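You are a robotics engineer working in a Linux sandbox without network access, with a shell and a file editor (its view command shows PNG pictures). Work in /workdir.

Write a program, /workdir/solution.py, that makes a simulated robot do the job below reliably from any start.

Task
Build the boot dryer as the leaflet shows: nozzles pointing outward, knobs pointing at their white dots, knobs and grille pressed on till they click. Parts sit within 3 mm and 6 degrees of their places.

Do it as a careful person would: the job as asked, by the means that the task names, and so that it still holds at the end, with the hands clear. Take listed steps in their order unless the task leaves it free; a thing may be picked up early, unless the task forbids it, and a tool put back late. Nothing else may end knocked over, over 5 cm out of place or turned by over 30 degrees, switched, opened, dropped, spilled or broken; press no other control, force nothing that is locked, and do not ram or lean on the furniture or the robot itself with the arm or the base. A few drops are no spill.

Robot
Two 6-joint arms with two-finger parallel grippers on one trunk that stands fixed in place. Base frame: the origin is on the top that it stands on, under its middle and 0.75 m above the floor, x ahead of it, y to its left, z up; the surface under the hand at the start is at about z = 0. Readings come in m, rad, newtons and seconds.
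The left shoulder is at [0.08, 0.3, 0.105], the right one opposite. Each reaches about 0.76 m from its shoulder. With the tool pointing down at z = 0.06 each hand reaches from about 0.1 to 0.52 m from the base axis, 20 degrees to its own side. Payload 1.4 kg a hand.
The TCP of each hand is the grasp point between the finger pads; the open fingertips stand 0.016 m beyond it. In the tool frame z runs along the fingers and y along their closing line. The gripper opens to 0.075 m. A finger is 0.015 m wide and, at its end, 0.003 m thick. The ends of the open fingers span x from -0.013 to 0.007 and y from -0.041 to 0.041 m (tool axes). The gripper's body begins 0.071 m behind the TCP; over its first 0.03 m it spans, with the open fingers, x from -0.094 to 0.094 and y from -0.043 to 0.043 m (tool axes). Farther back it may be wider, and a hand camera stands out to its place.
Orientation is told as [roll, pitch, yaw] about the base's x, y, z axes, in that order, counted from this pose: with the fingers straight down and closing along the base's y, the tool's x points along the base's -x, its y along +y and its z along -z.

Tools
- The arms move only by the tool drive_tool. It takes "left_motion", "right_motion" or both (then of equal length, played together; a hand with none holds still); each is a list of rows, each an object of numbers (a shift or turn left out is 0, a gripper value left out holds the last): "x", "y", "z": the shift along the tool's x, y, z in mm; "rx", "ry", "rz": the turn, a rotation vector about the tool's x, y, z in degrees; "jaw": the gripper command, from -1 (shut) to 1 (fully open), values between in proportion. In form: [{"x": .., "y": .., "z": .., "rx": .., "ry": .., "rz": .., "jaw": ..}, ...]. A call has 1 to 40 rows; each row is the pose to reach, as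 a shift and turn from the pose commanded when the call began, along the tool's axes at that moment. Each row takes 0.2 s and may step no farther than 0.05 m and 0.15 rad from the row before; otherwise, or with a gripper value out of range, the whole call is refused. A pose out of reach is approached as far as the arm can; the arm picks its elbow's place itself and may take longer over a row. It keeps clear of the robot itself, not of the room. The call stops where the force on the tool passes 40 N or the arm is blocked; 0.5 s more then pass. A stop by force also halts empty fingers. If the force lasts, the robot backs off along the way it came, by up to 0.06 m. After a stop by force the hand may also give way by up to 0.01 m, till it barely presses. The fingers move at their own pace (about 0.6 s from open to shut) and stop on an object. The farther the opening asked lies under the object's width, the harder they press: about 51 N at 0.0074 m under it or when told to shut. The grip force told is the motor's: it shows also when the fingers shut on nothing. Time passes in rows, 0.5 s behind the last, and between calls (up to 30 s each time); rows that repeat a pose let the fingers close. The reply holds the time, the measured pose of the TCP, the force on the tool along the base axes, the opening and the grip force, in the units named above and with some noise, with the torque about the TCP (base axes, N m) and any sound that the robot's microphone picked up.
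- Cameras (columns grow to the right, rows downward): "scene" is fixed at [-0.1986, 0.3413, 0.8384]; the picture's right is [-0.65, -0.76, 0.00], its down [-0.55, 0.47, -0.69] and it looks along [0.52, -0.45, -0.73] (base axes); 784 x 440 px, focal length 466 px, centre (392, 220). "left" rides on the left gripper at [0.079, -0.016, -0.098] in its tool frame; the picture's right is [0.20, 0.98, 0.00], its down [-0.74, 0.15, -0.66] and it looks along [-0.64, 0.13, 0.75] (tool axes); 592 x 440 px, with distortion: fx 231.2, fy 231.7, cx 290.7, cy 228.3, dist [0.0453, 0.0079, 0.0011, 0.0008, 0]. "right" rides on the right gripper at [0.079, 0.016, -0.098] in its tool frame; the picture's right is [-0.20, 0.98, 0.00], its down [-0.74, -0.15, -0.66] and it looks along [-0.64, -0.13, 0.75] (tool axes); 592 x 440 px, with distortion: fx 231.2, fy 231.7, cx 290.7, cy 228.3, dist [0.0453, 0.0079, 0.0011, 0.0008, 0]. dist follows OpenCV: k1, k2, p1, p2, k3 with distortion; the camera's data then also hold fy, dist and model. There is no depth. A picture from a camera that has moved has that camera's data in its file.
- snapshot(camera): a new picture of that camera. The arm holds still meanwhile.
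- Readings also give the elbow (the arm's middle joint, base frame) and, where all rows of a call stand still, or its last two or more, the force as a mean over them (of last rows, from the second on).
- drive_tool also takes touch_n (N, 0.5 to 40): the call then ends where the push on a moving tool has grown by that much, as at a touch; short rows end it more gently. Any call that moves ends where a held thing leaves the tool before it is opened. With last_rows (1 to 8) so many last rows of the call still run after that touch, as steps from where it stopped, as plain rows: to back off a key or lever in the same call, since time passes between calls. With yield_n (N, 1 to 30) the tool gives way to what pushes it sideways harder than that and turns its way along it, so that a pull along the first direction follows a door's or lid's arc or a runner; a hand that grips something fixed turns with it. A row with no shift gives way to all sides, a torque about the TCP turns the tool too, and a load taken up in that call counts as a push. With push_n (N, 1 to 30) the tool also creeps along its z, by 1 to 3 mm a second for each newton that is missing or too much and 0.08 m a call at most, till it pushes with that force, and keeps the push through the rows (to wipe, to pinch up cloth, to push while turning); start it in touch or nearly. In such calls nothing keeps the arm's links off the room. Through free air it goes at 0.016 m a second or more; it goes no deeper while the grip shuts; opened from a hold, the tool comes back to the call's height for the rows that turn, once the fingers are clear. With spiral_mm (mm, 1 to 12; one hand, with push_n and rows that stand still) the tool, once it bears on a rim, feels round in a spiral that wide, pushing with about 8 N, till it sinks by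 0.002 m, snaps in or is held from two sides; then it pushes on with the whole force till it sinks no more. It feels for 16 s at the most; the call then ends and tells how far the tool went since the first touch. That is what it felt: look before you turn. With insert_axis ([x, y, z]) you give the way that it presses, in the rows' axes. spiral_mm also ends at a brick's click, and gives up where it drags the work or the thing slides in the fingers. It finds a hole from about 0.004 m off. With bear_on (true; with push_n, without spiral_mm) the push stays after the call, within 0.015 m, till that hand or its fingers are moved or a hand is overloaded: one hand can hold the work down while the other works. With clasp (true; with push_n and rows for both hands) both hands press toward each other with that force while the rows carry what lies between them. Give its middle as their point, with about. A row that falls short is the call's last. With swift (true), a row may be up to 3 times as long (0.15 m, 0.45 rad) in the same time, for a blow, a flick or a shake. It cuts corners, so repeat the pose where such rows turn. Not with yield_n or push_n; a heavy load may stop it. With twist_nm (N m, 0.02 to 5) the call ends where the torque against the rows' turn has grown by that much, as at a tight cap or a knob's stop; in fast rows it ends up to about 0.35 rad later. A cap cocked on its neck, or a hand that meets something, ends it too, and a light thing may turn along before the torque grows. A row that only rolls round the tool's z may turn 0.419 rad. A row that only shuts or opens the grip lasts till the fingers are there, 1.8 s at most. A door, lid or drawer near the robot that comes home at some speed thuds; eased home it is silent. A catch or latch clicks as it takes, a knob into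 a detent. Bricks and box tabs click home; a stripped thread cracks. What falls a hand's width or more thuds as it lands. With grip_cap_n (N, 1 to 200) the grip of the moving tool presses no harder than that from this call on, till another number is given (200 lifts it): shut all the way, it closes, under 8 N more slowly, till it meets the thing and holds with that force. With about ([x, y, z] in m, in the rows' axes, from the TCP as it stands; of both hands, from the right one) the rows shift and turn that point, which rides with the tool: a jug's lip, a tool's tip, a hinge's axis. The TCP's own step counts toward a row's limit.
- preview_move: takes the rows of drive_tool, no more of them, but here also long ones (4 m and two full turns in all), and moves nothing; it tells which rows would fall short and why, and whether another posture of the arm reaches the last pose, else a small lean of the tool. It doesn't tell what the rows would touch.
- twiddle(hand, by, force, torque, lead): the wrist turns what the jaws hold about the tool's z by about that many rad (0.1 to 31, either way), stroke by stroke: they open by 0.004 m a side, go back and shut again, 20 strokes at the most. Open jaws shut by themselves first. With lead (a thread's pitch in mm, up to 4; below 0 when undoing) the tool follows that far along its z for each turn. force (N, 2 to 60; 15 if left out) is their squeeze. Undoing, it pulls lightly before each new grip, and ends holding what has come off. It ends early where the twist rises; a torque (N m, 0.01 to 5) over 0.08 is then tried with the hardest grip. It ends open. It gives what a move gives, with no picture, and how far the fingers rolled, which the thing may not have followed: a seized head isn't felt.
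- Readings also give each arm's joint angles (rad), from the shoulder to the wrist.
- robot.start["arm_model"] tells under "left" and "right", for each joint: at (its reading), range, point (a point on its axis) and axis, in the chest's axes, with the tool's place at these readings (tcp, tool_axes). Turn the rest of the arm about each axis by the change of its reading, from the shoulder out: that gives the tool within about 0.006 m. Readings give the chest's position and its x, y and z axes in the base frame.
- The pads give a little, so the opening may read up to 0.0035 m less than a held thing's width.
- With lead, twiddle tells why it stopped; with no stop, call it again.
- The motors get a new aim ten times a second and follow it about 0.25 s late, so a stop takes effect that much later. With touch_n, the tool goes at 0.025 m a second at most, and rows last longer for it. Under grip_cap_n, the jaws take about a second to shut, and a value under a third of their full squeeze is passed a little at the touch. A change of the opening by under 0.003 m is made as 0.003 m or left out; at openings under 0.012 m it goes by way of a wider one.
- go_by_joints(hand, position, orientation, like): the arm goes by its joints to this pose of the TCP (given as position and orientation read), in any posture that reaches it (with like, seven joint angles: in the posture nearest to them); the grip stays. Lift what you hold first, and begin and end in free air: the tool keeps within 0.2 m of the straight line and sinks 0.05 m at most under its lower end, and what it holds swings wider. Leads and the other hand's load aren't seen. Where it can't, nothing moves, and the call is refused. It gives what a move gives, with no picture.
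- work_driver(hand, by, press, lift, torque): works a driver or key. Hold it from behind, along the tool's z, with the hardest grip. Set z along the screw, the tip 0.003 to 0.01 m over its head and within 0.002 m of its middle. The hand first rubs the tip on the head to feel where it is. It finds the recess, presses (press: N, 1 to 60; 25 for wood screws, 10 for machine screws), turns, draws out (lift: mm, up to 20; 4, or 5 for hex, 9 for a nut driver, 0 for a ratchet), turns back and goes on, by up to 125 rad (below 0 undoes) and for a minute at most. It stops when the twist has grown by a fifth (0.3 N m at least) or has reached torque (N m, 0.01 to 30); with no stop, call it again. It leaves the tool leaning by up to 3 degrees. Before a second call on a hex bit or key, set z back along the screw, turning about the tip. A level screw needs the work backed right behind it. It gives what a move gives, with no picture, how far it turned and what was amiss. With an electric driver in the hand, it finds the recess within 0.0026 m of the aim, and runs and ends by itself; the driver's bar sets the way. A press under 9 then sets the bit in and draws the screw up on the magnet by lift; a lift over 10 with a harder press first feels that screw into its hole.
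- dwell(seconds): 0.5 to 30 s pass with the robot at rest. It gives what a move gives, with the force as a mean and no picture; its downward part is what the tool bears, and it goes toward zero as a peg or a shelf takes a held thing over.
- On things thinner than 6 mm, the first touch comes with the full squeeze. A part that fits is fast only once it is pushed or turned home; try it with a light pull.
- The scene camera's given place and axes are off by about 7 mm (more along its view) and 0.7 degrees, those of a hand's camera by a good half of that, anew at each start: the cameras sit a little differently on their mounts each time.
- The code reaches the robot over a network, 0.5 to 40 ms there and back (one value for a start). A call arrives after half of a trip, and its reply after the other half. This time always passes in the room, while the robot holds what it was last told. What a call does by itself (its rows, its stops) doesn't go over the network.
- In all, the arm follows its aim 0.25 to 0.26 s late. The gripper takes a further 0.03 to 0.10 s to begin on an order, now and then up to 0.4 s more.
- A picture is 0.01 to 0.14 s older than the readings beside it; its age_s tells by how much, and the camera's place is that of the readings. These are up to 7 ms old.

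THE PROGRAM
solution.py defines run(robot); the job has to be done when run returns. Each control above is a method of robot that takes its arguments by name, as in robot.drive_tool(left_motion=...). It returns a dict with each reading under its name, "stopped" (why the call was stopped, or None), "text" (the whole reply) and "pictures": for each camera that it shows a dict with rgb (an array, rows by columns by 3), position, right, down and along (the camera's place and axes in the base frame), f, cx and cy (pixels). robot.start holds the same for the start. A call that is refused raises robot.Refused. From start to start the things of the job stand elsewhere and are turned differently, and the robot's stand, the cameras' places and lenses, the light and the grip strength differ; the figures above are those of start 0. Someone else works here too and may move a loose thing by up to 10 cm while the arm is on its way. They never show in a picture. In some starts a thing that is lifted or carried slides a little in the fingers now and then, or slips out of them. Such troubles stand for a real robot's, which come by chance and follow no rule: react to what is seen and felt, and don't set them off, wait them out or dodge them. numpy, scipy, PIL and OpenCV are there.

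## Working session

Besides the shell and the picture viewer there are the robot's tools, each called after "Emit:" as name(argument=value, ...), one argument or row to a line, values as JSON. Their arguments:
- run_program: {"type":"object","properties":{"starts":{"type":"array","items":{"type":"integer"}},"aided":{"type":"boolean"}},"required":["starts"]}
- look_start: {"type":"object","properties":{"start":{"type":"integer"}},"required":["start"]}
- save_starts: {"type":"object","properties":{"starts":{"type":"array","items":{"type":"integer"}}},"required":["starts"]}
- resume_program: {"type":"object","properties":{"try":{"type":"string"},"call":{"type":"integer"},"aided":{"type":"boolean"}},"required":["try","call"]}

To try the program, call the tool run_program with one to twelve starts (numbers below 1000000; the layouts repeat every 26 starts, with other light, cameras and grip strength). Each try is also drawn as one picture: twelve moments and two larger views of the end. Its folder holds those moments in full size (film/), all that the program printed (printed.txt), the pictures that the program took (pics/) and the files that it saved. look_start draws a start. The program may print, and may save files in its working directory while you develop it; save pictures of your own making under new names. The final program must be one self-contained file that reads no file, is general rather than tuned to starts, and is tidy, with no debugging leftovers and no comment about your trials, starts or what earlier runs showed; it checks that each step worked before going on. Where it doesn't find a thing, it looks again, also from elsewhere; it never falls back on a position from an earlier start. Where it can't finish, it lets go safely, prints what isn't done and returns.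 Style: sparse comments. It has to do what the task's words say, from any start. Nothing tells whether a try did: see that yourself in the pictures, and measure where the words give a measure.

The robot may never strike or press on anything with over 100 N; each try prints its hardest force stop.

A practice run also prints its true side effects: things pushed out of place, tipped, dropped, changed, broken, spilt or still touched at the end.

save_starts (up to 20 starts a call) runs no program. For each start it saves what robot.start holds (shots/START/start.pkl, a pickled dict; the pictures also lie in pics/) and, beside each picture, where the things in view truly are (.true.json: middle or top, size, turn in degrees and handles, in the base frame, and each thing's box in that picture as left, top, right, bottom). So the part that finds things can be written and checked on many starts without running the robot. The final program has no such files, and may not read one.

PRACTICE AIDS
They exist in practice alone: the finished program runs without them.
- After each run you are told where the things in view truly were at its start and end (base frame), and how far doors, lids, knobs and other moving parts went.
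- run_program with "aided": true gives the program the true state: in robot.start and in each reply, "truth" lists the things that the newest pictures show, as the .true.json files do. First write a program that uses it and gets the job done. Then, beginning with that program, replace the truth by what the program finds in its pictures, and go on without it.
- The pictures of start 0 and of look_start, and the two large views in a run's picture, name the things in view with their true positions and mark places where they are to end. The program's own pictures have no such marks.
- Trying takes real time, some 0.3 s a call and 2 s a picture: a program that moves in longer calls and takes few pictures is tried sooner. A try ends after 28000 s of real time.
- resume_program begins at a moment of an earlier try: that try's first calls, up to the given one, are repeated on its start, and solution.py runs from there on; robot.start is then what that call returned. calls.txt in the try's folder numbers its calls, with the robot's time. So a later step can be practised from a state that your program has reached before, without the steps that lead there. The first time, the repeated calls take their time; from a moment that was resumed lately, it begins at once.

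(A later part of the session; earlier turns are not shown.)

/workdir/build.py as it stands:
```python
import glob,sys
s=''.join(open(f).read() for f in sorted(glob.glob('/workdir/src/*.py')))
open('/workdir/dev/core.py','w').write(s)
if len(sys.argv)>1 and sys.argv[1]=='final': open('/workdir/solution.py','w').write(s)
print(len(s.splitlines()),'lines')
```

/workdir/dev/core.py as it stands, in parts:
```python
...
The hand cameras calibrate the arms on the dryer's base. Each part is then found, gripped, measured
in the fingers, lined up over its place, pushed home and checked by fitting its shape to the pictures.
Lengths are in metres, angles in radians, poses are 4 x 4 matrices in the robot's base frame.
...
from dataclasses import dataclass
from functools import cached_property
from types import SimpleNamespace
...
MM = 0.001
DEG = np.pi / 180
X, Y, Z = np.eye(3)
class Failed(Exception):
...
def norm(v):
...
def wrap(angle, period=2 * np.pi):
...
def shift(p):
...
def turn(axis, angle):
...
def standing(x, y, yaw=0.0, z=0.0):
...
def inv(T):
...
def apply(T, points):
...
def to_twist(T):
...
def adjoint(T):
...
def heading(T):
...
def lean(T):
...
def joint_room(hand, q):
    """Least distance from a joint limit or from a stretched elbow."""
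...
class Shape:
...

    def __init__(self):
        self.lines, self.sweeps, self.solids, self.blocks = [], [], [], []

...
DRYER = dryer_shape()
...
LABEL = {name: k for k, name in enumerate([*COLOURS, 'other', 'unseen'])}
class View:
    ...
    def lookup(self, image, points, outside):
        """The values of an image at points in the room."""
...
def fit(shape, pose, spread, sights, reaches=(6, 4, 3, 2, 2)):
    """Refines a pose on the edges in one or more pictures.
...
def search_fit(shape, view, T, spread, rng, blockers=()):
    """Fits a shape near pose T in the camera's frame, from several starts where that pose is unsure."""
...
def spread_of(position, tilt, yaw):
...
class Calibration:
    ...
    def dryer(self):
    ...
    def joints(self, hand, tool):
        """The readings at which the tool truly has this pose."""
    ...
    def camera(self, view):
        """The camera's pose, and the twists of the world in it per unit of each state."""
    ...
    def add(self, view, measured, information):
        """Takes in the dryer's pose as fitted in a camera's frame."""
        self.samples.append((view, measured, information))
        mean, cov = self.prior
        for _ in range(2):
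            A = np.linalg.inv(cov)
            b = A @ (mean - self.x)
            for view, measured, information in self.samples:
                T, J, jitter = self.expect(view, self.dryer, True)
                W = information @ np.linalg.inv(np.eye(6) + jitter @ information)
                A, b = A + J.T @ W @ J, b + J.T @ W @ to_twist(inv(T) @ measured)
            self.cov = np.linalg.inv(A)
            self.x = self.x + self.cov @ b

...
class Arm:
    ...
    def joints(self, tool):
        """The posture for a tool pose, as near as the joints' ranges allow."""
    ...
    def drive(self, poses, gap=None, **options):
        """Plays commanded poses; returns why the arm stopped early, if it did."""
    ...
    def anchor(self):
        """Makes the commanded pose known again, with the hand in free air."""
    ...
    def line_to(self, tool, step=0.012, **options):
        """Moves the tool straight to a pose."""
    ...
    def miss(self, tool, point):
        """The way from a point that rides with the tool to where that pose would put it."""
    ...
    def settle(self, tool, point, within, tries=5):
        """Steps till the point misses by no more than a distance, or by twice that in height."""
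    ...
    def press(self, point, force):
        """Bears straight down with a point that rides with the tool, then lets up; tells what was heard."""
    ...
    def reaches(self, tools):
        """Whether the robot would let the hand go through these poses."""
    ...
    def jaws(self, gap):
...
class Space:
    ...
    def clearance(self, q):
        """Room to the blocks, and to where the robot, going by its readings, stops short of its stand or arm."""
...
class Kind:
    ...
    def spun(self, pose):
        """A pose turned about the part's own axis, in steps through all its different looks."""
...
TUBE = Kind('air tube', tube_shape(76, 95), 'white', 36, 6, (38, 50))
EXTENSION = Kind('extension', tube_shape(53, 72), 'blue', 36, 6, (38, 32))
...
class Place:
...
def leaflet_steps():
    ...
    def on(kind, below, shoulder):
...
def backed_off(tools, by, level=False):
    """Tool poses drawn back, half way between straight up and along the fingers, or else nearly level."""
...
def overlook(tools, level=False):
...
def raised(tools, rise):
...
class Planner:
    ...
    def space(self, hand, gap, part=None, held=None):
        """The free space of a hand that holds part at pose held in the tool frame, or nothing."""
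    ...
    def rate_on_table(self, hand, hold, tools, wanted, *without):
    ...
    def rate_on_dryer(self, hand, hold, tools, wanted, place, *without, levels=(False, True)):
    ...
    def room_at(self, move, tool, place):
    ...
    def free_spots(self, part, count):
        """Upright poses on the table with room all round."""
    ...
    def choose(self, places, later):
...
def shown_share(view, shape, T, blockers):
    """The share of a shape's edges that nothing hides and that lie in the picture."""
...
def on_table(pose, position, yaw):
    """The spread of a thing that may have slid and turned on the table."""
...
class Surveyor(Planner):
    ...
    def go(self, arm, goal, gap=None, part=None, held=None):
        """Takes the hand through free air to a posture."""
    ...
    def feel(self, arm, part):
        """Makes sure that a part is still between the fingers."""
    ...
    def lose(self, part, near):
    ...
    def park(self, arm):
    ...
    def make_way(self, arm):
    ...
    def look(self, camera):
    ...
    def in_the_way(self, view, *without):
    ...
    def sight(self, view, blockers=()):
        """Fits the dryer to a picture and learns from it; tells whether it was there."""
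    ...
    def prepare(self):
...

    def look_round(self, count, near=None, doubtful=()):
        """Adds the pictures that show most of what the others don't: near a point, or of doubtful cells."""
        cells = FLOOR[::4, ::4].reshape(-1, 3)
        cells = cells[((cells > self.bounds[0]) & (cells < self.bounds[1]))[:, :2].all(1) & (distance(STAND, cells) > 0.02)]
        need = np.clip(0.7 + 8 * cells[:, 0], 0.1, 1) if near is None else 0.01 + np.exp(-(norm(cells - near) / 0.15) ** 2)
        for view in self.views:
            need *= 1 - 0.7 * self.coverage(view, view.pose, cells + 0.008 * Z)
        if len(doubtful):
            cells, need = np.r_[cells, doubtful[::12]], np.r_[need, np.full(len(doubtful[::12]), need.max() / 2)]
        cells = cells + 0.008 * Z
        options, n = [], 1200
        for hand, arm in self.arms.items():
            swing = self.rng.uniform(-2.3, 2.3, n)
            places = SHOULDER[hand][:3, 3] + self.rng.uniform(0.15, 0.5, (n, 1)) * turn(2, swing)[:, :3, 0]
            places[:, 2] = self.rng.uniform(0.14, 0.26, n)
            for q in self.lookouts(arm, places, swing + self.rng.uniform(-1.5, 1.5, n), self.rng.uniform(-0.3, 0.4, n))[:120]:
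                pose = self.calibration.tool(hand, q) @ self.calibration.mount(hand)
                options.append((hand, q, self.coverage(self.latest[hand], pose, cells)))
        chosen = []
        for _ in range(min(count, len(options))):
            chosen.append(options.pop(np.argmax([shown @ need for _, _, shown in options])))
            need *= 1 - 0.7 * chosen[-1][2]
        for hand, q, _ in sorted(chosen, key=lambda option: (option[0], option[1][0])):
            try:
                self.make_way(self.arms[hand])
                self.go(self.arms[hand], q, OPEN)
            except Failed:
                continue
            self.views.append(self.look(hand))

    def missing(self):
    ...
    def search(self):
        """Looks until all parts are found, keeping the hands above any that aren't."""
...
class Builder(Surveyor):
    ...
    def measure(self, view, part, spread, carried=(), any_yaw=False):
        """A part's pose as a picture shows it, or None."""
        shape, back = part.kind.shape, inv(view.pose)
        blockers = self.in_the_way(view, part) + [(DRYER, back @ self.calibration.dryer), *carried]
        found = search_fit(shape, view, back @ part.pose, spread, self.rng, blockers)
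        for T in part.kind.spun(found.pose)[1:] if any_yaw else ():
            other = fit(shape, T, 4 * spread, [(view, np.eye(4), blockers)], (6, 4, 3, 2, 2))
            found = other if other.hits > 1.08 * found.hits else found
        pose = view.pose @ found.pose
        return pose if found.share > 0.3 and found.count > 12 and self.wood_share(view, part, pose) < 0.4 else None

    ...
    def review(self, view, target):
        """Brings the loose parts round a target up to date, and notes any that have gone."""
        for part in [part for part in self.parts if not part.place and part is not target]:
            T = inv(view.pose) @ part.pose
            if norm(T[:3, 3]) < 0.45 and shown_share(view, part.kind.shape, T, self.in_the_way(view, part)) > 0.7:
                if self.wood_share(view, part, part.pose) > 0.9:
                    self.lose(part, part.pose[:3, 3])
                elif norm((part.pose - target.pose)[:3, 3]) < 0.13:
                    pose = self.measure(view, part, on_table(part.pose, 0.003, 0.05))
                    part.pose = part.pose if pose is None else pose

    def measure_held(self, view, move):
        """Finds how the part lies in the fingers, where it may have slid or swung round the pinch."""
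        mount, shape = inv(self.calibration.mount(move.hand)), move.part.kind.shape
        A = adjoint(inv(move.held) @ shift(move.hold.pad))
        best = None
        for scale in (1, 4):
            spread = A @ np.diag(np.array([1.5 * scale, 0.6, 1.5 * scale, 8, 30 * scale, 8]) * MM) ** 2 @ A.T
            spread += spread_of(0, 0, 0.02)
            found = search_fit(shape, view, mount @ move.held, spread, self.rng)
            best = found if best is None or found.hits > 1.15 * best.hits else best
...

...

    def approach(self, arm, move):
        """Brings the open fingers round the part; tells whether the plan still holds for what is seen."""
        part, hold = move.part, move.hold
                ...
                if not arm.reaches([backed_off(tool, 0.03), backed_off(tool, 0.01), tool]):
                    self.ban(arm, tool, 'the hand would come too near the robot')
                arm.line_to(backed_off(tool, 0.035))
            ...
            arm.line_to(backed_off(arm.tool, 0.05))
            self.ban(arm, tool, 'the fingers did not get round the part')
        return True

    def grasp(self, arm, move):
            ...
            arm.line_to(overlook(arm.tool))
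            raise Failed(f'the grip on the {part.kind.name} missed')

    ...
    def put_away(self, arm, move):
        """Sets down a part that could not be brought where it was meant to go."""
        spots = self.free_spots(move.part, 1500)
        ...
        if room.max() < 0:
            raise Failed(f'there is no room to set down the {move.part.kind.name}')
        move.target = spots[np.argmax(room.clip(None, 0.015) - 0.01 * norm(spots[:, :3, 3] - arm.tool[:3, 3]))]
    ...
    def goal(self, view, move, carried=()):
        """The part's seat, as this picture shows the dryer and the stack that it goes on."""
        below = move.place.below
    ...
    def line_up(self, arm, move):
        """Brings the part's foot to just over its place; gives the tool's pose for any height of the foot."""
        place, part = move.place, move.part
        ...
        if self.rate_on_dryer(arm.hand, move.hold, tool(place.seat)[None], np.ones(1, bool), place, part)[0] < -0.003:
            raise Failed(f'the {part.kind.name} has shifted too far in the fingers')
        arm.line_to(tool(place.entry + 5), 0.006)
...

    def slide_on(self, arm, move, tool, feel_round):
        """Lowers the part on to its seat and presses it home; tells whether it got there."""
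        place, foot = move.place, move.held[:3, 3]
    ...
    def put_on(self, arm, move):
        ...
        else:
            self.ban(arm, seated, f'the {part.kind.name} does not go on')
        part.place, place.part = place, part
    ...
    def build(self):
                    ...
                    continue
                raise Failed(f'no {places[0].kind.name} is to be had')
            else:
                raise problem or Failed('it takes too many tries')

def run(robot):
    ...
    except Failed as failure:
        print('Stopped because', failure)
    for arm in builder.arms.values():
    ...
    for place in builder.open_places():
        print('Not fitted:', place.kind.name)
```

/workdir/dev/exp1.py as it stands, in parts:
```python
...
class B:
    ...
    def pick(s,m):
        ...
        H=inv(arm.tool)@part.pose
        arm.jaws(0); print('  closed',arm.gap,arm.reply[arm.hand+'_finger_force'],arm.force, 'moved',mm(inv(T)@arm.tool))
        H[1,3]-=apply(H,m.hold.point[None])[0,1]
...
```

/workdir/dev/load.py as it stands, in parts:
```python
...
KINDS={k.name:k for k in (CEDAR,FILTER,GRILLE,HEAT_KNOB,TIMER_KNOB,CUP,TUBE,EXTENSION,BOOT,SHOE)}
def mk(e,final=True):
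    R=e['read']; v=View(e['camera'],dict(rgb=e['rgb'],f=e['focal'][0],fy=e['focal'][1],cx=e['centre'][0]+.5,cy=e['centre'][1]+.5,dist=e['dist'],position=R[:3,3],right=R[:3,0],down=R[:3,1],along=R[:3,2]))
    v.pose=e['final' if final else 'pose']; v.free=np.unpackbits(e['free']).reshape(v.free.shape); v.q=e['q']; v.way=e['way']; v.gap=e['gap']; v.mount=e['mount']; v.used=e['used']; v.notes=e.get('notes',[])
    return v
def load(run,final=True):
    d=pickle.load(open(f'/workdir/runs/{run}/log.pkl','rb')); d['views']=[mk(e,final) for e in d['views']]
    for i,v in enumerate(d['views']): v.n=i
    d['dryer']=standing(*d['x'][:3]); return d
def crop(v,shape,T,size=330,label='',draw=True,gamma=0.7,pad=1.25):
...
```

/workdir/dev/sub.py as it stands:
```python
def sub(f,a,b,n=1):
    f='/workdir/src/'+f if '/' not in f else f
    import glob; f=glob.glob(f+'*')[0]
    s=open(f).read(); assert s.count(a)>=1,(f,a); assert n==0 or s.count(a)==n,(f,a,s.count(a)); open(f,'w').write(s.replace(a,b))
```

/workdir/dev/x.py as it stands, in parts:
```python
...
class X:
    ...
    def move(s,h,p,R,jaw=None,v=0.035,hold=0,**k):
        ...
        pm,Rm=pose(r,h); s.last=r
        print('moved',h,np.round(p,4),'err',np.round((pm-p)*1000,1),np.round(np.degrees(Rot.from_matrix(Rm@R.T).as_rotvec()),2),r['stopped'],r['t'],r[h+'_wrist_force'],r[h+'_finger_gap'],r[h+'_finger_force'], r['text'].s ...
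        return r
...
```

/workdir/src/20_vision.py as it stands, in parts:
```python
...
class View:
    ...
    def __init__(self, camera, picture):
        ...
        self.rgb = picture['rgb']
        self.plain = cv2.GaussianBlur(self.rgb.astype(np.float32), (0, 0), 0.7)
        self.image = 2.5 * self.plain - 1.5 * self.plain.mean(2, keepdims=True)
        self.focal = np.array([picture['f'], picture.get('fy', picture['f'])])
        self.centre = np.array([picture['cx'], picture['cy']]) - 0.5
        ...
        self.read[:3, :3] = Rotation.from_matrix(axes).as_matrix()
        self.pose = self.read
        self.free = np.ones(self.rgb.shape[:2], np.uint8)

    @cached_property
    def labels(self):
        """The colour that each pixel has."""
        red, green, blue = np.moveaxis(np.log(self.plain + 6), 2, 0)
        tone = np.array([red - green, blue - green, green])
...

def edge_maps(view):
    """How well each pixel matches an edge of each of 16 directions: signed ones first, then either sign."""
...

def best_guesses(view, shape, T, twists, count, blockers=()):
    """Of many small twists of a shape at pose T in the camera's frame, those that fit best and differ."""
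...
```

```bash
cd /workdir/dev; python3 - <<'EOF'
from sub import sub
sub('65','''        room = np.min([(joint_room(hand, q) - 0.035) / 6 for q in postures], 0)
''','''        room = np.min([(joint_room(hand, q) - 0.035) / 6 for q in postures], 0)
        room[room < -0.002] = -1
''')
sub('65','''            room[room > 0] = np.minimum(room[room > 0], space.clearance(q[room > 0]))
''','''            live = room > -0.005
            room[live] = np.minimum(room[live], space.clearance(q[live]))
''')
sub('65','''    def room_at(self, move, tool, place):
        if place:
            return self.rate_on_dryer(move.hand, move.hold, tool[None], np.ones(1, bool), place, move.part)[0]
        return self.rate_on_table(move.hand, move.hold, tool[None], np.ones(1, bool), move.part)[0]
''','''    def room_at(self, move, tool, place, levels=(False, True)):
        if place:
            return self.rate_on_dryer(move.hand, move.hold, tool[None], True, place, move.part, levels=levels)[0]
        return self.rate_on_table(move.hand, move.hold, tool[None], True, move.part)[0]

    def leaves_level(self, move, tool):
        """Whether the hand had better come to and leave a seated nozzle on the level."""
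        place = move.part.place
        if not place or not place.kind.swivels:
            return False
        return self.room_at(move, tool, place, [False]) < min(0.006, self.room_at(move, tool, place, [True]))

    def retarget(self, move):
        """Turns the goal to the nearest yaw that will do and has room for the grip as it really is."""
        kind = move.part.kind
        angles = wrap(np.linspace(0, 2 * np.pi, 36 if kind.swivels else kind.turns, endpoint=False))
        tools = self.calibration.dryer @ move.target @ turn(2, angles) @ inv(move.held)
        room = self.rate_on_dryer(move.hand, move.hold, tools, True, move.place, move.part)
        if room.max() < -0.003:
            raise Failed(f'the {kind.name} has shifted too far in the fingers')
        enough = 0.001 if kind.swivels else 0.008
        move.target = move.target @ turn(2, angles[np.argmax(room.clip(None, enough) - 0.002 * np.abs(angles))])
''')
sub('80','''            part.place.part = None
''','''            part.place.part, part.place.done = None, False
''')
EOF
cat > /workdir/src/90_builder.py <<'EOF'


# ---------------------------------------------------------------- building

SEATED = spread_of([0.0015, 0.0015, 0.002], 0.015, 0.05)


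def upright(pose, point):
    """A pose set straight about one of its points."""
    return standing(*apply(pose, point[None])[0, :2], heading(pose), apply(pose, point[None])[0, 2]) @ shift(-point)


class Builder(Surveyor):
    def __init__(self, robot):
        super().__init__(robot)
        self.steps = leaflet_steps()

    def measure(self, view, part, spread, any_yaw=False):
        """A part's pose as a picture shows it, or None."""
        shape, back = part.kind.shape, inv(view.pose)
        blockers = self.in_the_way(view, part) + [(DRYER, back @ self.calibration.dryer)]
        found = search_fit(shape, view, back @ part.pose, spread, self.rng, blockers)
        for T in part.kind.spun(found.pose)[1:] if any_yaw else ():
            other = fit(shape, T, 4 * spread, [(view, np.eye(4), blockers)], (6, 4, 3, 2, 2))
            found = other if other.hits > 1.08 * found.hits else found
        pose = view.pose @ found.pose
        return pose if found.share > 0.3 and found.count > 12 and self.wood_share(view, part, pose) < 0.4 else None

    @staticmethod
    def wood_share(view, part, pose):
        return np.mean(view.lookup(view.labels, apply(pose, part.kind.inside), LABEL['unseen']) == LABEL['wood'])

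    def review(self, view, target):
        """Brings the loose parts round a target up to date, and notes any that have gone."""
        for part in [part for part in self.parts if not part.place and part is not target]:
            T = inv(view.pose) @ part.pose
            if norm(T[:3, 3]) < 0.45 and shown_share(view, part.kind.shape, T, self.in_the_way(view, part)) > 0.7:
                if self.wood_share(view, part, part.pose) > 0.9:
                    self.lose(part, part.pose[:3, 3])
                elif norm((part.pose - target.pose)[:3, 3]) < 0.13:
                    pose = self.measure(view, part, on_table(part.pose, 0.003, 0.05))
                    part.pose = part.pose if pose is None else pose

    def measure_held(self, view, move):
        """Finds how the part lies in the fingers, where it may have slid or swung round the pinch."""
        mount, shape = inv(self.calibration.mount(move.hand)), move.part.kind.shape
        A = adjoint(inv(move.held) @ shift(move.hold.pad))
        best = None
        for scale in (1, 4):
            spread = A @ np.diag(np.array([1.5 * scale, 0.6, 1.5 * scale, 8, 30 * scale, 8]) * MM) ** 2 @ A.T
            spread += spread_of(0, 0, 0.02)
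            found = search_fit(shape, view, mount @ move.held, spread, self.rng)
            best = found if best is None or found.hits > 1.15 * best.hits else best
        if best.share > 0.25:
            move.held = inv(mount) @ best.pose
        return best.share > 0.25

    def ban(self, arm, tool, why):
        self.banned[arm.hand].append(tool)
        raise Failed(why)

    def approach(self, arm, move):
        """Brings the open fingers round the part; tells whether the plan still holds for what is seen."""
        part, hold, planned = move.part, move.hold, move.part.pose
        level = self.leaves_level(move, planned @ move.grip)
        lookout = overlook(planned @ move.grip, level)
        self.go(arm, arm.joints(lookout), hold.parting if part.place else hold.opening)
        for close in (False, True):
            view = self.look(arm.hand)
            if part.place:
                self.sight(view, self.in_the_way(view))
            spread = SEATED if part.place else on_table(part.pose, 0.002 if close else 0.005, 0.06)
            pose = self.measure(view, part, spread, any_yaw=not close and not part.place)
            if pose is None:
                self.lose(part, part.pose[:3, 3])
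                arm.line_to(lookout)
                return False
            part.pose = upright(pose, hold.point) if part.place else pose
            tool = part.pose @ move.grip
            if not close:
                self.review(view, part)
                if self.lost_at is not None or norm(to_twist(inv(planned) @ pose)[3:]) > 12 * DEG:
                    return False
                if self.room_at(move, tool, part.place, [level]) < -0.001:
                    return False
                if not arm.reaches([backed_off(tool, 0.03, level), backed_off(tool, 0.01, level), tool]):
                    self.ban(arm, tool, 'the hand would come too near the robot')
                arm.line_to(backed_off(tool, 0.037, level))
        arm.line_to(backed_off(tool, 0.019, level))
        arm.settle(backed_off(tool, 0.017, level), hold.pad, 0.0015, 2)
        arm.line_to(backed_off(tool, 0.002, level), 0.008)
        arm.settle(tool, hold.pad, 0.001, 3)
        if norm(arm.miss(tool, hold.pad)) > 0.004:
            arm.adrift = True
            arm.line_to(backed_off(arm.tool, 0.055, level))
            self.ban(arm, tool, 'the fingers did not get round the part')
        return True

    def grasp(self, arm, move):
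        part, hold = move.part, move.hold
        move.held = inv(arm.tool) @ part.pose
        move.held[1, 3] -= apply(move.held, hold.point[None])[0, 1]
        arm.jaws(0)
        if not -0.005 < arm.gap - hold.width < 0.003 or arm.gap < 0.002:
            move.held = None
            arm.jaws(hold.opening)
            arm.line_to(overlook(arm.tool, self.leaves_level(move, arm.tool)))
            raise Failed(f'the grip on the {part.kind.name} missed')

    def lift(self, arm, move):
        arm.line_to(raised(arm.tool, 0.04))
        self.feel(arm, move.part)
        self.measure_held(self.look(arm.hand), move)

    def let_go(self, arm, move):
        move.part.pose = arm.tool @ move.held
        level = self.leaves_level(move, arm.tool)
        arm.jaws(move.hold.parting)
        move.held = None
        arm.line_to(backed_off(arm.tool, 0.055, level))
        return self.look(arm.hand)

    def put_down(self, arm, move):
        part = move.part
        self.go(arm, arm.joints(raised(move.target, 0.04) @ inv(move.held)), None, part, move.held)
        self.measure_held(self.look(arm.hand), move)
        tool = move.target @ inv(move.held)
        arm.line_to(raised(tool, 0.004))
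        arm.settle(raised(tool, 0.002), move.held[:3, 3], 0.002, 2)
        self.feel(arm, part)
        arm.press(move.held[:3, 3], 4)
        pose = self.measure(self.let_go(arm, move), part, on_table(move.target, 0.004, 0.06) + spread_of(0.001, 0.02, 0))
        if pose is None:
            self.lose(part, move.target[:3, 3])
        else:
            part.pose = standing(*pose[:2, 3], heading(pose))

    def put_away(self, arm, move):
        """Sets down a part that could not be brought where it was meant to go."""
        spots = self.free_spots(move.part, 1500)
        room = self.rate_on_table(arm.hand, move.hold, spots @ inv(move.held), True, move.part)
        if room.max() < 0:
            raise Failed(f'there is no room to set down the {move.part.kind.name}')
        move.target = spots[np.argmax(room.clip(None, 0.015) - 0.01 * norm(spots[:, :3, 3] - arm.tool[:3, 3]))]
        self.put_down(arm, move)

    def goal(self, view, move):
        """The part's seat, as this picture shows the dryer and the stack that it goes on."""
        below = move.place.below
        self.sight(view, self.in_the_way(view))
        goal = self.calibration.dryer @ move.target
        if below and below.kind in (TUBE, EXTENSION):
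            pose = self.measure(view, below.part, spread_of([0.0012, 0.0012, 0.001], 0.006, 0.001))
            if pose is not None:
                goal[:3, 3] = apply(pose, (move.place.seat - below.seat) * MM * Z[None])[0]
        return goal

    def line_up(self, arm, move):
        """Brings the part's foot to just over its place; gives the tool's pose for any height of the foot."""
        place, part = move.place, move.part
        goal = self.calibration.dryer @ move.target

        def tool(height):
            return raised(goal, (height - place.seat) * MM) @ inv(move.held)

        arm.line_to(tool(place.entry + 10))
        for _ in range(3):
            self.feel(arm, part)
            view = self.look(arm.hand)
            self.measure_held(view, move)
            part.pose = arm.tool @ move.held
            goal = self.goal(view, move)
            off = to_twist(inv(arm.tool @ move.held) @ goal)
            if norm(off[:2]) < 0.004 and norm(off[3:]) < 3 * DEG:
                break
            if self.room_at(move, tool(place.seat), place) < -0.003:
                raise Failed(f'the {part.kind.name} has shifted too far in the fingers')
            arm.line_to(tool(place.entry + 10))
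        arm.line_to(tool(place.entry + 5), 0.006)
        arm.settle(tool(place.entry + 4), move.held[:3, 3], 0.0008, 3)
        arm.settle(tool(place.entry + 2.5), move.held[:3, 3], 0.0005, 4)
        return tool

    def slide_on(self, arm, move, tool, feel_round):
        """Lowers the part on to its seat and presses it home; tells whether it got there."""
        place, foot = move.place, move.held[:3, 3]

        def height():
            return place.seat - arm.miss(tool(place.seat), foot)[2] / MM

        arm.line_to(tool(max(place.entry - 7, place.seat)), 0.003)
        if height() > place.entry - 3:
            arm.press(foot, 8)
        if height() > place.entry - 3 and feel_round:
            arm.drive([arm.aim] * 2, push_n=8, spiral_mm=4, insert_axis=(-arm.read[2, :3]).tolist())
        if height() > place.entry - 3 and place.kind.push < 20:
            return False
        return self.push_home(arm, move, tool(place.seat))

    @staticmethod
    def push_home(arm, move, seated):
        foot, push = move.held[:3, 3], move.part.kind.push
        arm.line_to(seated, 0.005)
        if push > 20:
            return any('click' in arm.press(foot, force) for force in (15, 25, 34)) or arm.miss(seated, foot)[2] > -MM
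        arm.press(foot, push)
        return arm.miss(seated, foot)[2] > -0.003

    def put_on(self, arm, move):
        place, part = move.place, move.part
        self.retarget(move)
        seated = self.calibration.dryer @ move.target @ inv(move.held)
        over = raised(seated, (place.entry - place.seat + 16) * MM)
        self.go(arm, arm.joints(over), None, part, move.held)
        if not arm.reaches([raised(seated, 0.02), seated]):
            self.ban(arm, seated, 'the hand would come too near the robot')
        for attempt in range(4):
            tool = self.line_up(arm, move)
            home = self.slide_on(arm, move, tool, attempt > 0)
            self.feel(arm, part)
            if home:
                break
            arm.line_to(raised(arm.tool, tool(place.entry + 14)[2, 3] - arm.tool[2, 3]), 0.006)
            if arm.adrift:
                arm.anchor()
        else:
            self.ban(arm, seated, f'the {part.kind.name} does not go on')
        part.place, place.part = place, part

    def turn_on_seat(self, arm, move):
        """Turns a seated part about its own axis to the yaw wanted, and presses it home again."""
        goal = standing(*move.part.pose[:2, 3], heading(self.calibration.dryer @ move.target), move.place.seat * MM)
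        for _ in range(3):
            off = wrap(heading(goal) - heading(arm.tool @ move.held))
            if abs(off) < 1.5 * DEG:
                break
            for angle in np.linspace(-off, 0, 2 + int(abs(off) / 0.3))[1:]:
                arm.line_to(goal @ turn(2, angle) @ inv(move.held), 0.008)
            view = self.look(arm.hand)
            self.measure_held(view, move)
            move.part.pose = arm.tool @ move.held
            self.sight(view, self.in_the_way(view))
        self.push_home(arm, move, goal @ inv(move.held))

    def inspect(self, view, move):
        """Notes how a part that has been let go sits on its place."""
        self.sight(view, self.in_the_way(view))
        part, place = move.part, move.place
        part.pose = self.calibration.dryer @ move.target
        pose = self.measure(view, part, SEATED)
        part.pose = part.pose if pose is None else pose
        place.tries += 1
        off = wrap(heading(part.pose) - heading(self.calibration.dryer @ place.pose()), 2 * np.pi / part.kind.turns)
        place.done = not part.kind.swivels or abs(off) < 3 * DEG

    def carry(self, move):
        arm = self.arms[move.hand]
        self.make_way(arm)
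        if not self.approach(arm, move):
            return
        self.grasp(arm, move)
        if move.part.place:
            self.turn_on_seat(arm, move)
        else:
            try:
                self.lift(arm, move)
                if not move.place:
                    return self.put_down(arm, move)
                self.put_on(arm, move)
            except Failed:
                if move.held is not None and move.part in self.parts:
                    self.put_away(arm, move)
                raise
        self.inspect(self.let_go(arm, move), move)

    def open_places(self):
        return [place for step in self.steps for place in step if not place.done]

    def build(self):
        self.prepare()
        self.search()
        for step in self.steps:
            problem = None
            for _ in range(8 + 4 * len(step)):
                places = [place for place in step if not place.done]
                if not places:
                    break
                try:
                    if self.lost_at is not None:
                        self.search()
                    move = self.choose(places, self.open_places())
                    if move:
                        self.carry(move)
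                        continue
                except Failed as failure:
                    problem = failure
                    continue
                raise Failed(f'no {places[0].kind.name} is to be had')
            else:
                raise problem or Failed('it takes too many tries')


def run(robot):
    builder = Builder(robot)
    try:
        builder.build()
    except Failed as failure:
        print('Stopped because', failure)
    for arm in builder.arms.values():
        builder.park(arm)
    for place in builder.open_places():
        print('Not fitted:', place.kind.name)
EOF
cat > debug.py <<'EOF'
import sys; sys.path.insert(0,'/workdir/dev')
import core, pickle, time, traceback, re
from core import *
np.set_printoptions(precision=1,suppress=True,linewidth=170)
LOG=[]; MOVES=[]; T0=time.time(); OUT=[]; S=[]; EVENTS=[]
def mm(T): return (to_twist(T)/np.repeat([MM,DEG],3)).round(1)
def now(): return max(a.reply['t'] for a in S[0].arms.values()) if S else 0
def say(*a):
    OUT.append(' '.join(str(x) for x in a))
    with open('debug.txt','a') as f: f.write(OUT[-1]+'\n')
def event(x): EVENTS.append(f'{now():.0f}:{x}'); say('!!',EVENTS[-1])
def hook(cls,name,after=None,before=None):
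    raw=cls.__dict__[name] if isinstance(cls,type) else None
    f=getattr(cls,name)
    def g(*a,**k):
        if before: before(*a,**k)
        r=f(*a,**k)
        if after: after(r,*a,**k)
        return r
    setattr(cls,name,staticmethod(g) if isinstance(raw,staticmethod) else g)
LAST={'fits':[]}
hook(core,'fit',lambda r,shape,*a,**k: LAST['fits'].append(r))
hook(Surveyor,'__init__',lambda r,s,*a: S.append(s))
def _look(v,s,camera): LOG.append(v); v.gap=s.arms[camera].gap if camera in s.arms else 0; v.mount=s.calibration.mount(camera) if camera in s.arms else None; v.n=len(LOG)-1; v.notes=[]; v.t=now()
hook(Surveyor,'look',_look)
def best(): return max(LAST['fits'],key=lambda f:f.hits)
def _sight0(s,v,*a,**k): LAST['fits']=[]; LAST['T']=inv(v.pose)@s.calibration.dryer
def _sight(r,s,v,*a,**k):
    if not LAST['fits']: return
    f=best(); say('    sight',v.n,v.camera,r,mm(inv(LAST['T'])@f.pose),round(f.share,2),f.count); v.notes.append(('dryer',f.pose,'sight',f.share))
hook(Surveyor,'sight',_sight,_sight0)
def _m0(s,v,part,*a,**k): LAST['fits']=[]; LAST['P']=part.pose
def _m(r,s,v,part,*a,**k):
    f=best(); who=sys._getframe(2).f_code.co_name
    say('    measure',v.n,who,part.kind.name,'NONE' if r is None else mm(inv(LAST['P'])@r),round(f.share,2),f.count); v.notes.append((part.kind.name,f.pose if r is None else inv(v.pose)@r,who,f.share))
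    if r is None and who!='review': event(f'unseen {part.kind.name} in {who} #{v.n}')
hook(Builder,'measure',_m,_m0)
def _h0(s,v,m,*a,**k): LAST['fits']=[]; LAST['H']=m.held
def _h(r,s,v,m,*a,**k):
    f=best(); d=mm(inv(LAST['H'])@m.held); say('    held',v.n,r,d,round(f.share,2),f.count); v.notes.append((m.part.kind.name,inv(v.mount)@m.held,'held',f.share))
    if not r or norm(d[:3])>3 or norm(d[3:5])>4: event(f'held {m.part.kind.name} #{v.n} {r} {d}')
hook(Builder,'measure_held',_h,_h0)
def _drive(r,arm,poses,gap=None,**o):
    p=arm.reply; MOVES.append(dict(hand=arm.hand,t=p['t'],q=arm.q.copy(),aim=poses[-1],way=arm.way.copy(),F=p[arm.hand+'_wrist_force'],M=p[arm.hand+'_ft_torque'],n=len(poses),gap=arm.gap,o=o,adrift=arm.adrift,stopped=p['stopped'],who=sys._getframe(3).f_code.co_name,tool=arm.tool))
    if p['stopped']: event('STOP '+p['stopped'][:100])
    extra=[l for l in p['text'].split('\n') if not re.match(r'(t|left_|right_|chest).*:',l)]
    if extra and extra!=LAST.get('extra'): say('      text',extra)
    LAST['extra']=extra
hook(Arm,'drive',_drive)
hook(Arm,'settle',lambda r,arm,tool,point,*a,**k: say('      settle',r,arm.miss(tool,point)*1000,mm(inv(tool)@arm.tool)[3:]))
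def _p0(arm,point,force): LAST['pt']=apply(arm.tool,point[None])[0]
hook(Arm,'press',lambda r,arm,point,force: say('      press',force,(apply(arm.tool,point[None])[0]-LAST['pt'])*1000,'z',round(apply(arm.tool,point[None])[0,2]*1000,1),'F',MOVES[-2]['F'],'click' in r),_p0)
def _carry0(s,m):
    say(f"{now():.0f}s CARRY {m.part.kind.name} {m.hand} {'reseat' if m.part.place else 'place' if m.place else 'relay'} from {(m.part.pose[:2,3]*1000).round()} to {(m.target[:2,3]*1000).round()} yaw {heading(m.target)/DEG:.0f} tilt {np.sign(-m.grip[2,0])*(180-lean(m.grip)/DEG):.0f} w {m.hold.width*1000:.0f} score {m.score*1000:.0f} keep {s.keep_off*1000:.0f} wall {time.time()-T0:.0f}")
hook(Builder,'carry',None,_carry0)
hook(Builder,'approach',lambda r,s,arm,m: None if r else event('replan '+m.part.kind.name))
hook(Builder,'grasp',lambda r,s,arm,m: say('    grasp gap',round((arm.gap-m.hold.width)*1000,1),'force',arm.reply[arm.hand+'_finger_force']))
def _slide(r,s,arm,m,tool,*a):
    say('    slide',r,'miss',arm.miss(tool(m.place.seat),m.held[:3,3])*1000)
    if not r: event('jam '+m.part.kind.name)
hook(Builder,'slide_on',_slide)
def _insp(r,s,v,m):
    d=mm(inv(s.calibration.dryer@m.place.pose())@m.part.pose); d[5]=wrap(d[5],360/m.part.kind.turns) if m.part.kind.turns<36 else 0
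    say('    inspect',m.part.kind.name,mm(inv(s.calibration.dryer@m.target)@m.part.pose),'done',m.place.done)
hook(Builder,'inspect',_insp)
hook(Surveyor,'lose',lambda r,s,part,near: event('lose '+part.kind.name+' in '+sys._getframe(2).f_code.co_name))
hook(Surveyor,'detect',lambda r,s,*a,**k: say(f'{now():.0f}s detect: missing',[k.name for k in s.missing()],'doubtful',len(r),[(p.kind.name,(p.pose[:2,3]*1000).round().tolist(),round(lean(p.pose)/DEG)) for p in s.parts if not p.place]))
_init=Failed.__init__
def _failed(self,*a): _init(self,*a); event('FAILED '+str(a[0])+' in '+sys._getframe(2).f_code.co_name)
Failed.__init__=_failed
def save(s):
    vs=[]
    for v in LOG:
        vs.append(dict(camera=v.camera,rgb=v.rgb,focal=v.focal,centre=v.centre,dist=v.dist,read=v.read,pose=v.pose,final=s.calibration.camera(v)[0],free=np.packbits(v.free),q=getattr(v,'q',None),way=getattr(v,'way',None),gap=v.gap,mount=v.mount,used=v in s.views,notes=getattr(v,'notes',[]),t=v.t))
    pickle.dump(dict(views=vs,x=s.calibration.x,cov=s.calibration.cov,leaflet=s.leaflet,bounds=getattr(s,'bounds',None),room=s.room,moves=MOVES,parts=[(p.kind.name,p.pose,p.place is not None) for p in s.parts]),open('log.pkl','wb'))
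def main(robot):
    try: core.run(robot)
    except Exception: say(traceback.format_exc()); print(traceback.format_exc()[-500:])
    print(len(LOG),'pictures',round(time.time()-T0),'s wall;',len(EVENTS),'events:',' | '.join(EVENTS)[:500])
    save(S[0])
EOF
cd ..; cat > solution.py <<'EOF'
import sys; sys.path.insert(0,'/workdir/dev')
from debug import main
def run(robot):
    main(robot)
EOF
python3 build.py; python3 -c "
import sys; sys.path.insert(0,'dev'); import debug"; df -h /workdir | tail -1; du -sh runs; free -g
```

```text
2059 lines
/dev/vda        252G  2.6G   79G   4% /
783M	runs
               total        used        free      shared  buff/cache   available
Mem:               3           0           3           0           0           3
Swap:              0           0           0
```

```bash
cd /workdir/dev; python3 - <<'EOF'
from sub import sub
sub('20','''        self.plain = cv2.GaussianBlur(self.rgb.astype(np.float32), (0, 0), 0.7)
        self.image = 2.5 * self.plain - 1.5 * self.plain.mean(2, keepdims=True)
''','''        plain = self.smooth()
        self.image = 2.5 * plain - 1.5 * plain.mean(2, keepdims=True)
''')
sub('20','''    @cached_property
    def labels(self):''','''    def smooth(self):
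        return cv2.GaussianBlur(self.rgb.astype(np.float32), (0, 0), 0.7)

    @cached_property
    def labels(self):''')
sub('20','np.log(self.plain + 6)','np.log(self.smooth() + 6)')
s=open('/workdir/src/20_vision.py').read()
a=s.index('def edge_maps'); b=s.index('def best_guesses')
s=s[:a]+'''@lru_cache(1)
def edge_maps(view):
    """How well each pixel matches an edge of each of 16 directions: signed ones first, then either sign."""
    smooth = cv2.GaussianBlur(np.log(np.maximum(view.image.mean(2), 0) + 20), (0, 0), 1.2)
    gx, gy = cv2.Sobel(smooth, cv2.CV_32F, 1, 0) / 8, cv2.Sobel(smooth, cv2.CV_32F, 0, 1) / 8
    size = np.hypot(gx, gy) + 1e-6
    gain = size / (size + 0.02) * (view.free > 0)
    maps = []
    for dx, dy, _ in turn(2, np.arange(16) * np.pi / 8)[:, :3, 0].tolist():
        match = np.maximum((gx * dx + gy * dy) / size, 0) ** 2
        maps.append(cv2.GaussianBlur(cv2.dilate(match * match * match * gain, np.ones((3, 3))), (0, 0), 1.5))
    maps = np.pad((255 * np.array(maps)).astype(np.uint8), ((0, 0), (1, 1), (1, 1)))
    return np.r_[maps, np.maximum(maps, np.roll(maps, 8, 0))]


'''+s[b:]
open('/workdir/src/20_vision.py','w').write(s)
sub('00','import cached_property','import cached_property, lru_cache')
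sub('30','''        self.samples.append((view, measured, information))
''','''        camera = SimpleNamespace(camera=view.camera, read=view.read, q=view.q, way=view.way)
        self.samples.append((camera, measured, information))
''')
sub('20','''        self.pose = self.read
''','''        self.pose, self.q, self.way = self.read, None, None
''')
sub('/workdir/dev/debug.py',"def _look(v,s,camera): LOG.append(v); v.gap=s.arms[camera].gap if camera in s.arms else 0; v.mount=s.calibration.mount(camera) if camera in s.arms else None; v.n=len(LOG)-1; v.notes=[]; v.t=now()",
"""def _look(v,s,camera):
    v.n=len(LOG); v.notes=[]; os.makedirs('v',exist_ok=True); cv2.imwrite(f'v/{v.n}.png',np.dstack([v.rgb,v.free*255]),[cv2.IMWRITE_PNG_COMPRESSION,1])
    LOG.append(dict(camera=camera,focal=v.focal,centre=v.centre,dist=v.dist,read=v.read,pose=v.pose,q=v.q,way=v.way,gap=s.arms[camera].gap if camera in s.arms else 0,mount=s.calibration.mount(camera) if camera in s.arms else None,notes=v.notes,t=now(),used=False))""")
sub('/workdir/dev/debug.py',"""    vs=[]
    for v in LOG:
        vs.append(dict(camera=v.camera,rgb=v.rgb,focal=v.focal,centre=v.centre,dist=v.dist,read=v.read,pose=v.pose,final=s.calibration.camera(v)[0],free=np.packbits(v.free),q=getattr(v,'q',None),way=getattr(v,'way',None),gap=v.gap,mount=v.mount,used=v in s.views,notes=getattr(v,'notes',[]),t=v.t))
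""","""    vs=[dict(e,final=s.calibration.camera(SimpleNamespace(**e))[0]) for e in LOG]
""")
sub('/workdir/dev/debug.py','traceback, re','traceback, re, os')
sub('/workdir/dev/load.py',"""def mk(e,final=True):
""","""def mk(e,final=True):
    if 'rgb' not in e:
        im=cv2.imread(e['file'],-1); e=dict(e,rgb=im[...,:3].copy(),free=np.packbits(im[...,3]>0))
""")
sub('/workdir/dev/load.py',"""d['views']=[mk(e,final) for e in d['views']]
    for i,v in enumerate(d['views']): v.n=i
""","""d['meta']=d['views']; d['views']=Lazy(run,d['meta'],final)
""")
sub('/workdir/dev/load.py',"def load(run,","""class Lazy:
    def __init__(s,run,meta,final): s.run,s.meta,s.final=run,meta,final
    def __len__(s): return len(s.meta)
    def __getitem__(s,i):
        v=mk(dict(s.meta[i],file=f'/workdir/runs/{s.run}/v/{i}.png'),s.final); v.n=i; return v
def load(run,""")
EOF
cd ..; python3 build.py; (for i in $(seq 200); do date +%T; free -m | sed -n 2p; ps aux --sort=-rss | head -4 | cut -c1-150; sleep 20; done > /tmp/mon.txt 2>&1 &)
```

```text
2062 lines
```

Emit:
run_program(
  starts=[1,3,5,18],
)

```text
start 1: the program ran to its end; ended at 148 s after 82 calls; force stops 0; side effects: bd cedar is still touched; picture: runs/015_start1/film.png
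truly, at the start (base frame, m): boot dryer base middle [0.334, -0.008, 0.042], turned -90.0 degrees; cedar scent block middle [0.075, -0.157, 0.023], turned -24.0 degrees; drip cup middle [0.163, 0.492, 0.007], turned -160.0 degrees; long air tube middle [0.205, 0.376, 0.048], turned 133.0 degrees; shoe nozzle middle [0.401, 0.206, 0.04], turned -50.0 degrees; drip cup middle [0.52, -0.288, 0.007], turned 162.0 degrees; long air tube middle [0.115, -0.4, 0.048], turned 87.0 degrees; shoe nozzle middle [0.333, -0.247, 0.04], turned 6.0 degrees; drip cup middle [0.026, 0.157, 0.007], turned 143.0 degrees; long air tube middle [0.53, 0.368, 0.048], turned -32.0 degrees; short extension tube middle [0.362, 0.404, 0.036], turned -73.0 degrees; boot nozzle middle [0.444, 0.342, 0.048], turned 144.0 degrees; drip cup middle [0.404, -0.522, 0.007], turned -23.0 degrees; long air tube middle [0.458, -0.37, 0.048], turned -91.0 degrees; short extension tube middle [0.38, -0.344, 0.036], turned 168.0 degrees; boot nozzle middle [0.314, -0.377, 0.048], turned -93.0 degrees
truly, at the end (base frame, m): boot dryer base middle [0.334, -0.008, 0.042], turned -90.0 degrees; dryer air filter middle [0.262, 0.3, 0.014], turned -107.0 degrees; cedar scent block middle [0.075, -0.155, 0.058], turned -24.0 degrees; drip cup middle [0.163, 0.492, 0.007], turned -160.0 degrees; long air tube middle [0.205, 0.376, 0.048], turned 133.0 degrees; shoe nozzle middle [0.401, 0.206, 0.04], turned -50.0 degrees; drip cup middle [0.52, -0.288, 0.007], turned 162.0 degrees; long air tube middle [0.115, -0.4, 0.048], turned 87.0 degrees; shoe nozzle middle [0.333, -0.247, 0.04], turned 6.0 degrees; drip cup middle [0.026, 0.157, 0.007], turned 143.0 degrees; long air tube middle [0.53, 0.368, 0.048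], turned -32.0 degrees; short extension tube middle [0.362, 0.404, 0.036], turned -73.0 degrees; boot nozzle middle [0.444, 0.342, 0.048], turned 144.0 degrees; drip cup middle [0.404, -0.522, 0.007], turned -23.0 degrees; long air tube middle [0.458, -0.37, 0.048], turned -91.0 degrees; short extension tube middle [0.38, -0.344, 0.036], turned 168.0 degrees
workdir/dev/debug.py", line 18, in g
    if after: after(r,*a,**k)
              ~~~~~^^^^^^^^^^
  File "/workdir/dev/debug.py", line 42, in _h
    f=best(); d=mm(inv(LAST['H'])@m.held); say('    held',v.n,r,d,round(f.share,2),f.count); v.notes.append((m.part.kind.name,inv(v.mount)@m.held,'held',f.share))
                                                                                                                                  ^^^^^^^
AttributeError: 'View' object has no attribute 'mount'

31 pictures 114 s wall; 1 events: 125:FAILED the hand would come too near the robot in approach

start 3: the program ran to its end; ended at 138 s after 78 calls; force stops 0; side effects: bd cedar is still touched; picture: runs/015_start3/film.png
truly, at the start (base frame, m): boot dryer base middle [0.314, 0.008, 0.042], turned -87.0 degrees; cedar scent block middle [0.31, -0.208, 0.023], turned -169.0 degrees; drip cup middle [0.217, 0.286, 0.007], turned 22.0 degrees; long air tube middle [0.06, 0.101, 0.048], turned 37.0 degrees; shoe nozzle middle [0.401, 0.267, 0.04], turned 15.0 degrees; drip cup middle [0.375, -0.391, 0.007], turned 166.0 degrees; long air tube middle [0.502, -0.278, 0.048], turned -167.0 degrees; shoe nozzle middle [0.438, -0.234, 0.04], turned 94.0 degrees; drip cup middle [0.37, 0.464, 0.007], turned 115.0 degrees; long air tube middle [0.505, 0.249, 0.048], turned 57.0 degrees; short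 extension tube middle [0.244, 0.377, 0.036], turned -96.0 degrees; boot nozzle middle [0.365, 0.361, 0.048], turned -74.0 degrees; drip cup middle [0.091, 0.003, 0.007], turned -93.0 degrees; long air tube middle [0.268, -0.355, 0.048], turned 75.0 degrees; short extension tube middle [0.367, -0.493, 0.036], turned 48.0 degrees; boot nozzle middle [0.473, -0.354, 0.048], turned 69.0 degrees
truly, at the end (base frame, m): boot dryer base middle [0.314, 0.008, 0.042], turned -87.0 degrees; cedar scent block middle [0.307, -0.207, 0.06], turned -169.0 degrees; drip cup middle [0.217, 0.286, 0.007], turned 22.0 degrees; shoe nozzle middle [0.401, 0.267, 0.04], turned 15.0 degrees; drip cup middle [0.375, -0.391, 0.007], turned 166.0 degrees; long air tube middle [0.502, -0.278, 0.048], turned -167.0 degrees; shoe nozzle middle [0.438, -0.234, 0.04], turned 94.0 degrees; drip cup middle [0.37, 0.464, 0.007], turned 115.0 degrees; long air tube middle [0.505, 0.249, 0.048], turned 57.0 degrees; short extension tube middle [0.244, 0.377, 0.036], turned -96.0 degrees; boot nozzle middle [0.365, 0.361, 0.048], turned -74.0 degrees; drip cup middle [0.091, 0.003, 0.007], turned -93.0 degrees; long air tube middle [0.268, -0.355, 0.048], turned 75.0 degrees; short extension tube middle [0.367, -0.493, 0.036], turned 48.0 degrees; boot nozzle middle [0.473, -0.354, 0.048], turned 69.0 degrees; dryer intake grille middle [0.32, 0.199, 0.011], turned -90.0 degrees
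workdir/dev/debug.py", line 18, in g
    if after: after(r,*a,**k)
              ~~~~~^^^^^^^^^^
  File "/workdir/dev/debug.py", line 42, in _h
    f=best(); d=mm(inv(LAST['H'])@m.held); say('    held',v.n,r,d,round(f.share,2),f.count); v.notes.append((m.part.kind.name,inv(v.mount)@m.held,'held',f.share))
                                                                                                                                  ^^^^^^^
AttributeError: 'View' object has no attribute 'mount'

29 pictures 107 s wall; 3 events: 104:STOP stopped in row 4 (right hand): the arm was blocked; the commanded pose is now the measured one | 106:STOP stopped in row 3 (right hand): the arm was blocked; the commanded pose is now the measured one | 106:FAILED the arm was held up in look_round

start 5: the program ran to its end; ended at 145 s after 89 calls; force stops 0; side effects: bd cedar is still touched; picture: runs/015_start5/film.png
truly, at the start (base frame, m): boot dryer base middle [0.304, 0.098, 0.042], turned -95.0 degrees; cedar scent block middle [0.367, -0.396, 0.023], turned 8.0 degrees; drip cup middle [0.407, 0.32, 0.007], turned -62.0 degrees; long air tube middle [0.485, 0.294, 0.048], turned -90.0 degrees; shoe nozzle middle [0.325, 0.436, 0.04], turned -106.0 degrees; drip cup middle [0.158, -0.189, 0.007], turned -63.0 degrees; long air tube middle [0.48, 0.048, 0.048], turned 35.0 degrees; shoe nozzle middle [0.254, -0.095, 0.04], turned 6.0 degrees; drip cup middle [0.38, 0.541, 0.007], turned -3.0 degrees; long air tube middle [0.208, 0.388, 0.048], turned -136.0 degrees; short extension tube middle [0.554, 0.347, 0.036], turned -79.0 degrees; boot nozzle middle [0.491, 0.459, 0.048], turned -168.0 degrees; drip cup middle [0.446, -0.199, 0.007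], turned 93.0 degrees; long air tube middle [0.48, 0.117, 0.048], turned 117.0 degrees; short extension tube middle [0.355, -0.34, 0.036], turned -70.0 degrees; boot nozzle middle [0.376, -0.275, 0.048], turned 170.0 degrees
truly, at the end (base frame, m): boot dryer base middle [0.304, 0.098, 0.042], turned -95.0 degrees; dryer air filter middle [0.105, 0.46, 0.014], turned -174.0 degrees; cedar scent block middle [0.367, -0.395, 0.061], turned 8.0 degrees; drip cup middle [0.407, 0.32, 0.007], turned -62.0 degrees; long air tube middle [0.485, 0.294, 0.048], turned -90.0 degrees; drip cup middle [0.158, -0.189, 0.007], turned -63.0 degrees; long air tube middle [0.48, 0.048, 0.048], turned 35.0 degrees; shoe nozzle middle [0.254, -0.095, 0.04], turned 6.0 degrees; drip cup middle [0.38, 0.541, 0.007], turned -3.0 degrees; short extension tube middle [0.554, 0.347, 0.036], turned -79.0 degrees; boot nozzle middle [0.491, 0.459, 0.048], turned -168.0 degrees; drip cup middle [0.446, -0.199, 0.007], turned 93.0 degrees; long air tube middle [0.48, 0.117, 0.048], turned 117.0 degrees; short extension tube middle [0.355, -0.34, 0.036], turned -70.0 degrees; boot nozzle middle [0.376, -0.275, 0.048], turned 170.0 degrees; dryer intake grille middle [0.315, 0.299, 0.011], turned -104.0 degrees
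workdir/dev/debug.py", line 18, in g
    if after: after(r,*a,**k)
              ~~~~~^^^^^^^^^^
  File "/workdir/dev/debug.py", line 42, in _h
    f=best(); d=mm(inv(LAST['H'])@m.held); say('    held',v.n,r,d,round(f.share,2),f.count); v.notes.append((m.part.kind.name,inv(v.mount)@m.held,'held',f.share))
                                                                                                                                  ^^^^^^^
AttributeError: 'View' object has no attribute 'mount'

36 pictures 114 s wall; 0 events:

start 18: the program ran to its end; ended at 365 s after 225 calls; force stops 0; side effects: none; picture: runs/015_start18/film.png
truly, at the start (base frame, m): boot dryer base middle [0.308, 0.089, 0.042], turned -87.0 degrees; dryer air filter middle [0.428, 0.348, 0.014], turned -26.0 degrees; cedar scent block middle [0.439, -0.379, 0.023], turned -169.0 degrees; drip cup middle [0.2, 0.423, 0.007], turned -53.0 degrees; long air tube middle [0.281, 0.61, 0.048], turned -29.0 degrees; shoe nozzle middle [0.316, 0.432, 0.04], turned 71.0 degrees; drip cup middle [0.13, -0.155, 0.007], turned -63.0 degrees; long air tube middle [0.56, -0.188, 0.048], turned -125.0 degrees; shoe nozzle middle [0.455, -0.246, 0.04], turned 108.0 degrees; drip cup middle [0.153, 0.546, 0.007], turned 85.0 degrees; long air tube middle [0.556, 0.414, 0.048], turned 117.0 degrees; short extension tube middle [0.362, 0.538, 0.036], turned -32.0 degrees; boot nozzle middle [0.451, 0.483, 0.048], turned 6.0 degrees; drip cup middle [0.302, -0.302, 0.007], turned 173.0 degrees; long air tube middle [0.627, -0.271, 0.048], turned 167.0 degrees; short extension tube middle [0.482, 0.024, 0.036], turned -105.0 degrees
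truly, at the end (base frame, m): boot dryer base middle [0.308, 0.089, 0.042], turned -87.0 degrees; dryer air filter middle [0.428, 0.348, 0.014], turned -26.0 degrees; cedar scent block middle [0.439, -0.379, 0.023], turned -169.0 degrees; drip cup middle [0.2, 0.423, 0.007], turned -53.0 degrees; long air tube middle [0.281, 0.61, 0.048], turned -29.0 degrees; shoe nozzle middle [0.316, 0.432, 0.04], turned 71.0 degrees; drip cup middle [0.13, -0.155, 0.007], turned -63.0 degrees; long air tube middle [0.56, -0.188, 0.048], turned -125.0 degrees; shoe nozzle middle [0.455, -0.246, 0.04], turned 108.0 degrees; drip cup middle [0.153, 0.546, 0.007], turned 85.0 degrees; long air tube middle [0.556, 0.414, 0.048], turned 117.0 degrees; short extension tube middle [0.362, 0.538, 0.036], turned -32.0 degrees; boot nozzle middle [0.451, 0.483, 0.048], turned 6.0 degrees; drip cup middle [0.302, -0.302, 0.007], turned 173.0 degrees; long air tube middle [0.627, -0.271, 0.048], turned 167.0 degrees; short extension tube middle [0.482, 0.024, 0.036], turned -105.0 degrees
Stopped because it takes too many tries
Not fitted: cedar block
Not fitted: filter
Not fitted: grille
Not fitted: heat knob
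Not fitted: timer knob
Not fitted: drip cup
Not fitted: drip cup
Not fitted: drip cup
Not fitted: drip cup
Not fitted: air tube
Not fitted: air tube
Not fitted: air tube
Not fitted: air tube
Not fitted: extension
Not fitted: extension
Not fitted: boot nozzle
Not fitted: boot nozzle
Not fitted: shoe nozzle
Not fitted: shoe nozzle
89 pictures 281 s wall; 49 events: 123:unseen cedar block in approach #28 | 123:lose cedar block in approach | 126:replan cedar block | 137:unseen cedar block in approach #32 | 137:lose cedar block in approach | 140:replan cedar block | 153:unseen cedar block in approach #36 | 153:lose cedar block in approach | 156:replan cedar block | 168:unseen cedar block in approach #40 | 168:lose cedar block in approach | 171:replan cedar block | 186:unseen cedar block in approach #44 | 186:lose cedar block in approach | 188:replan cedar blo
```

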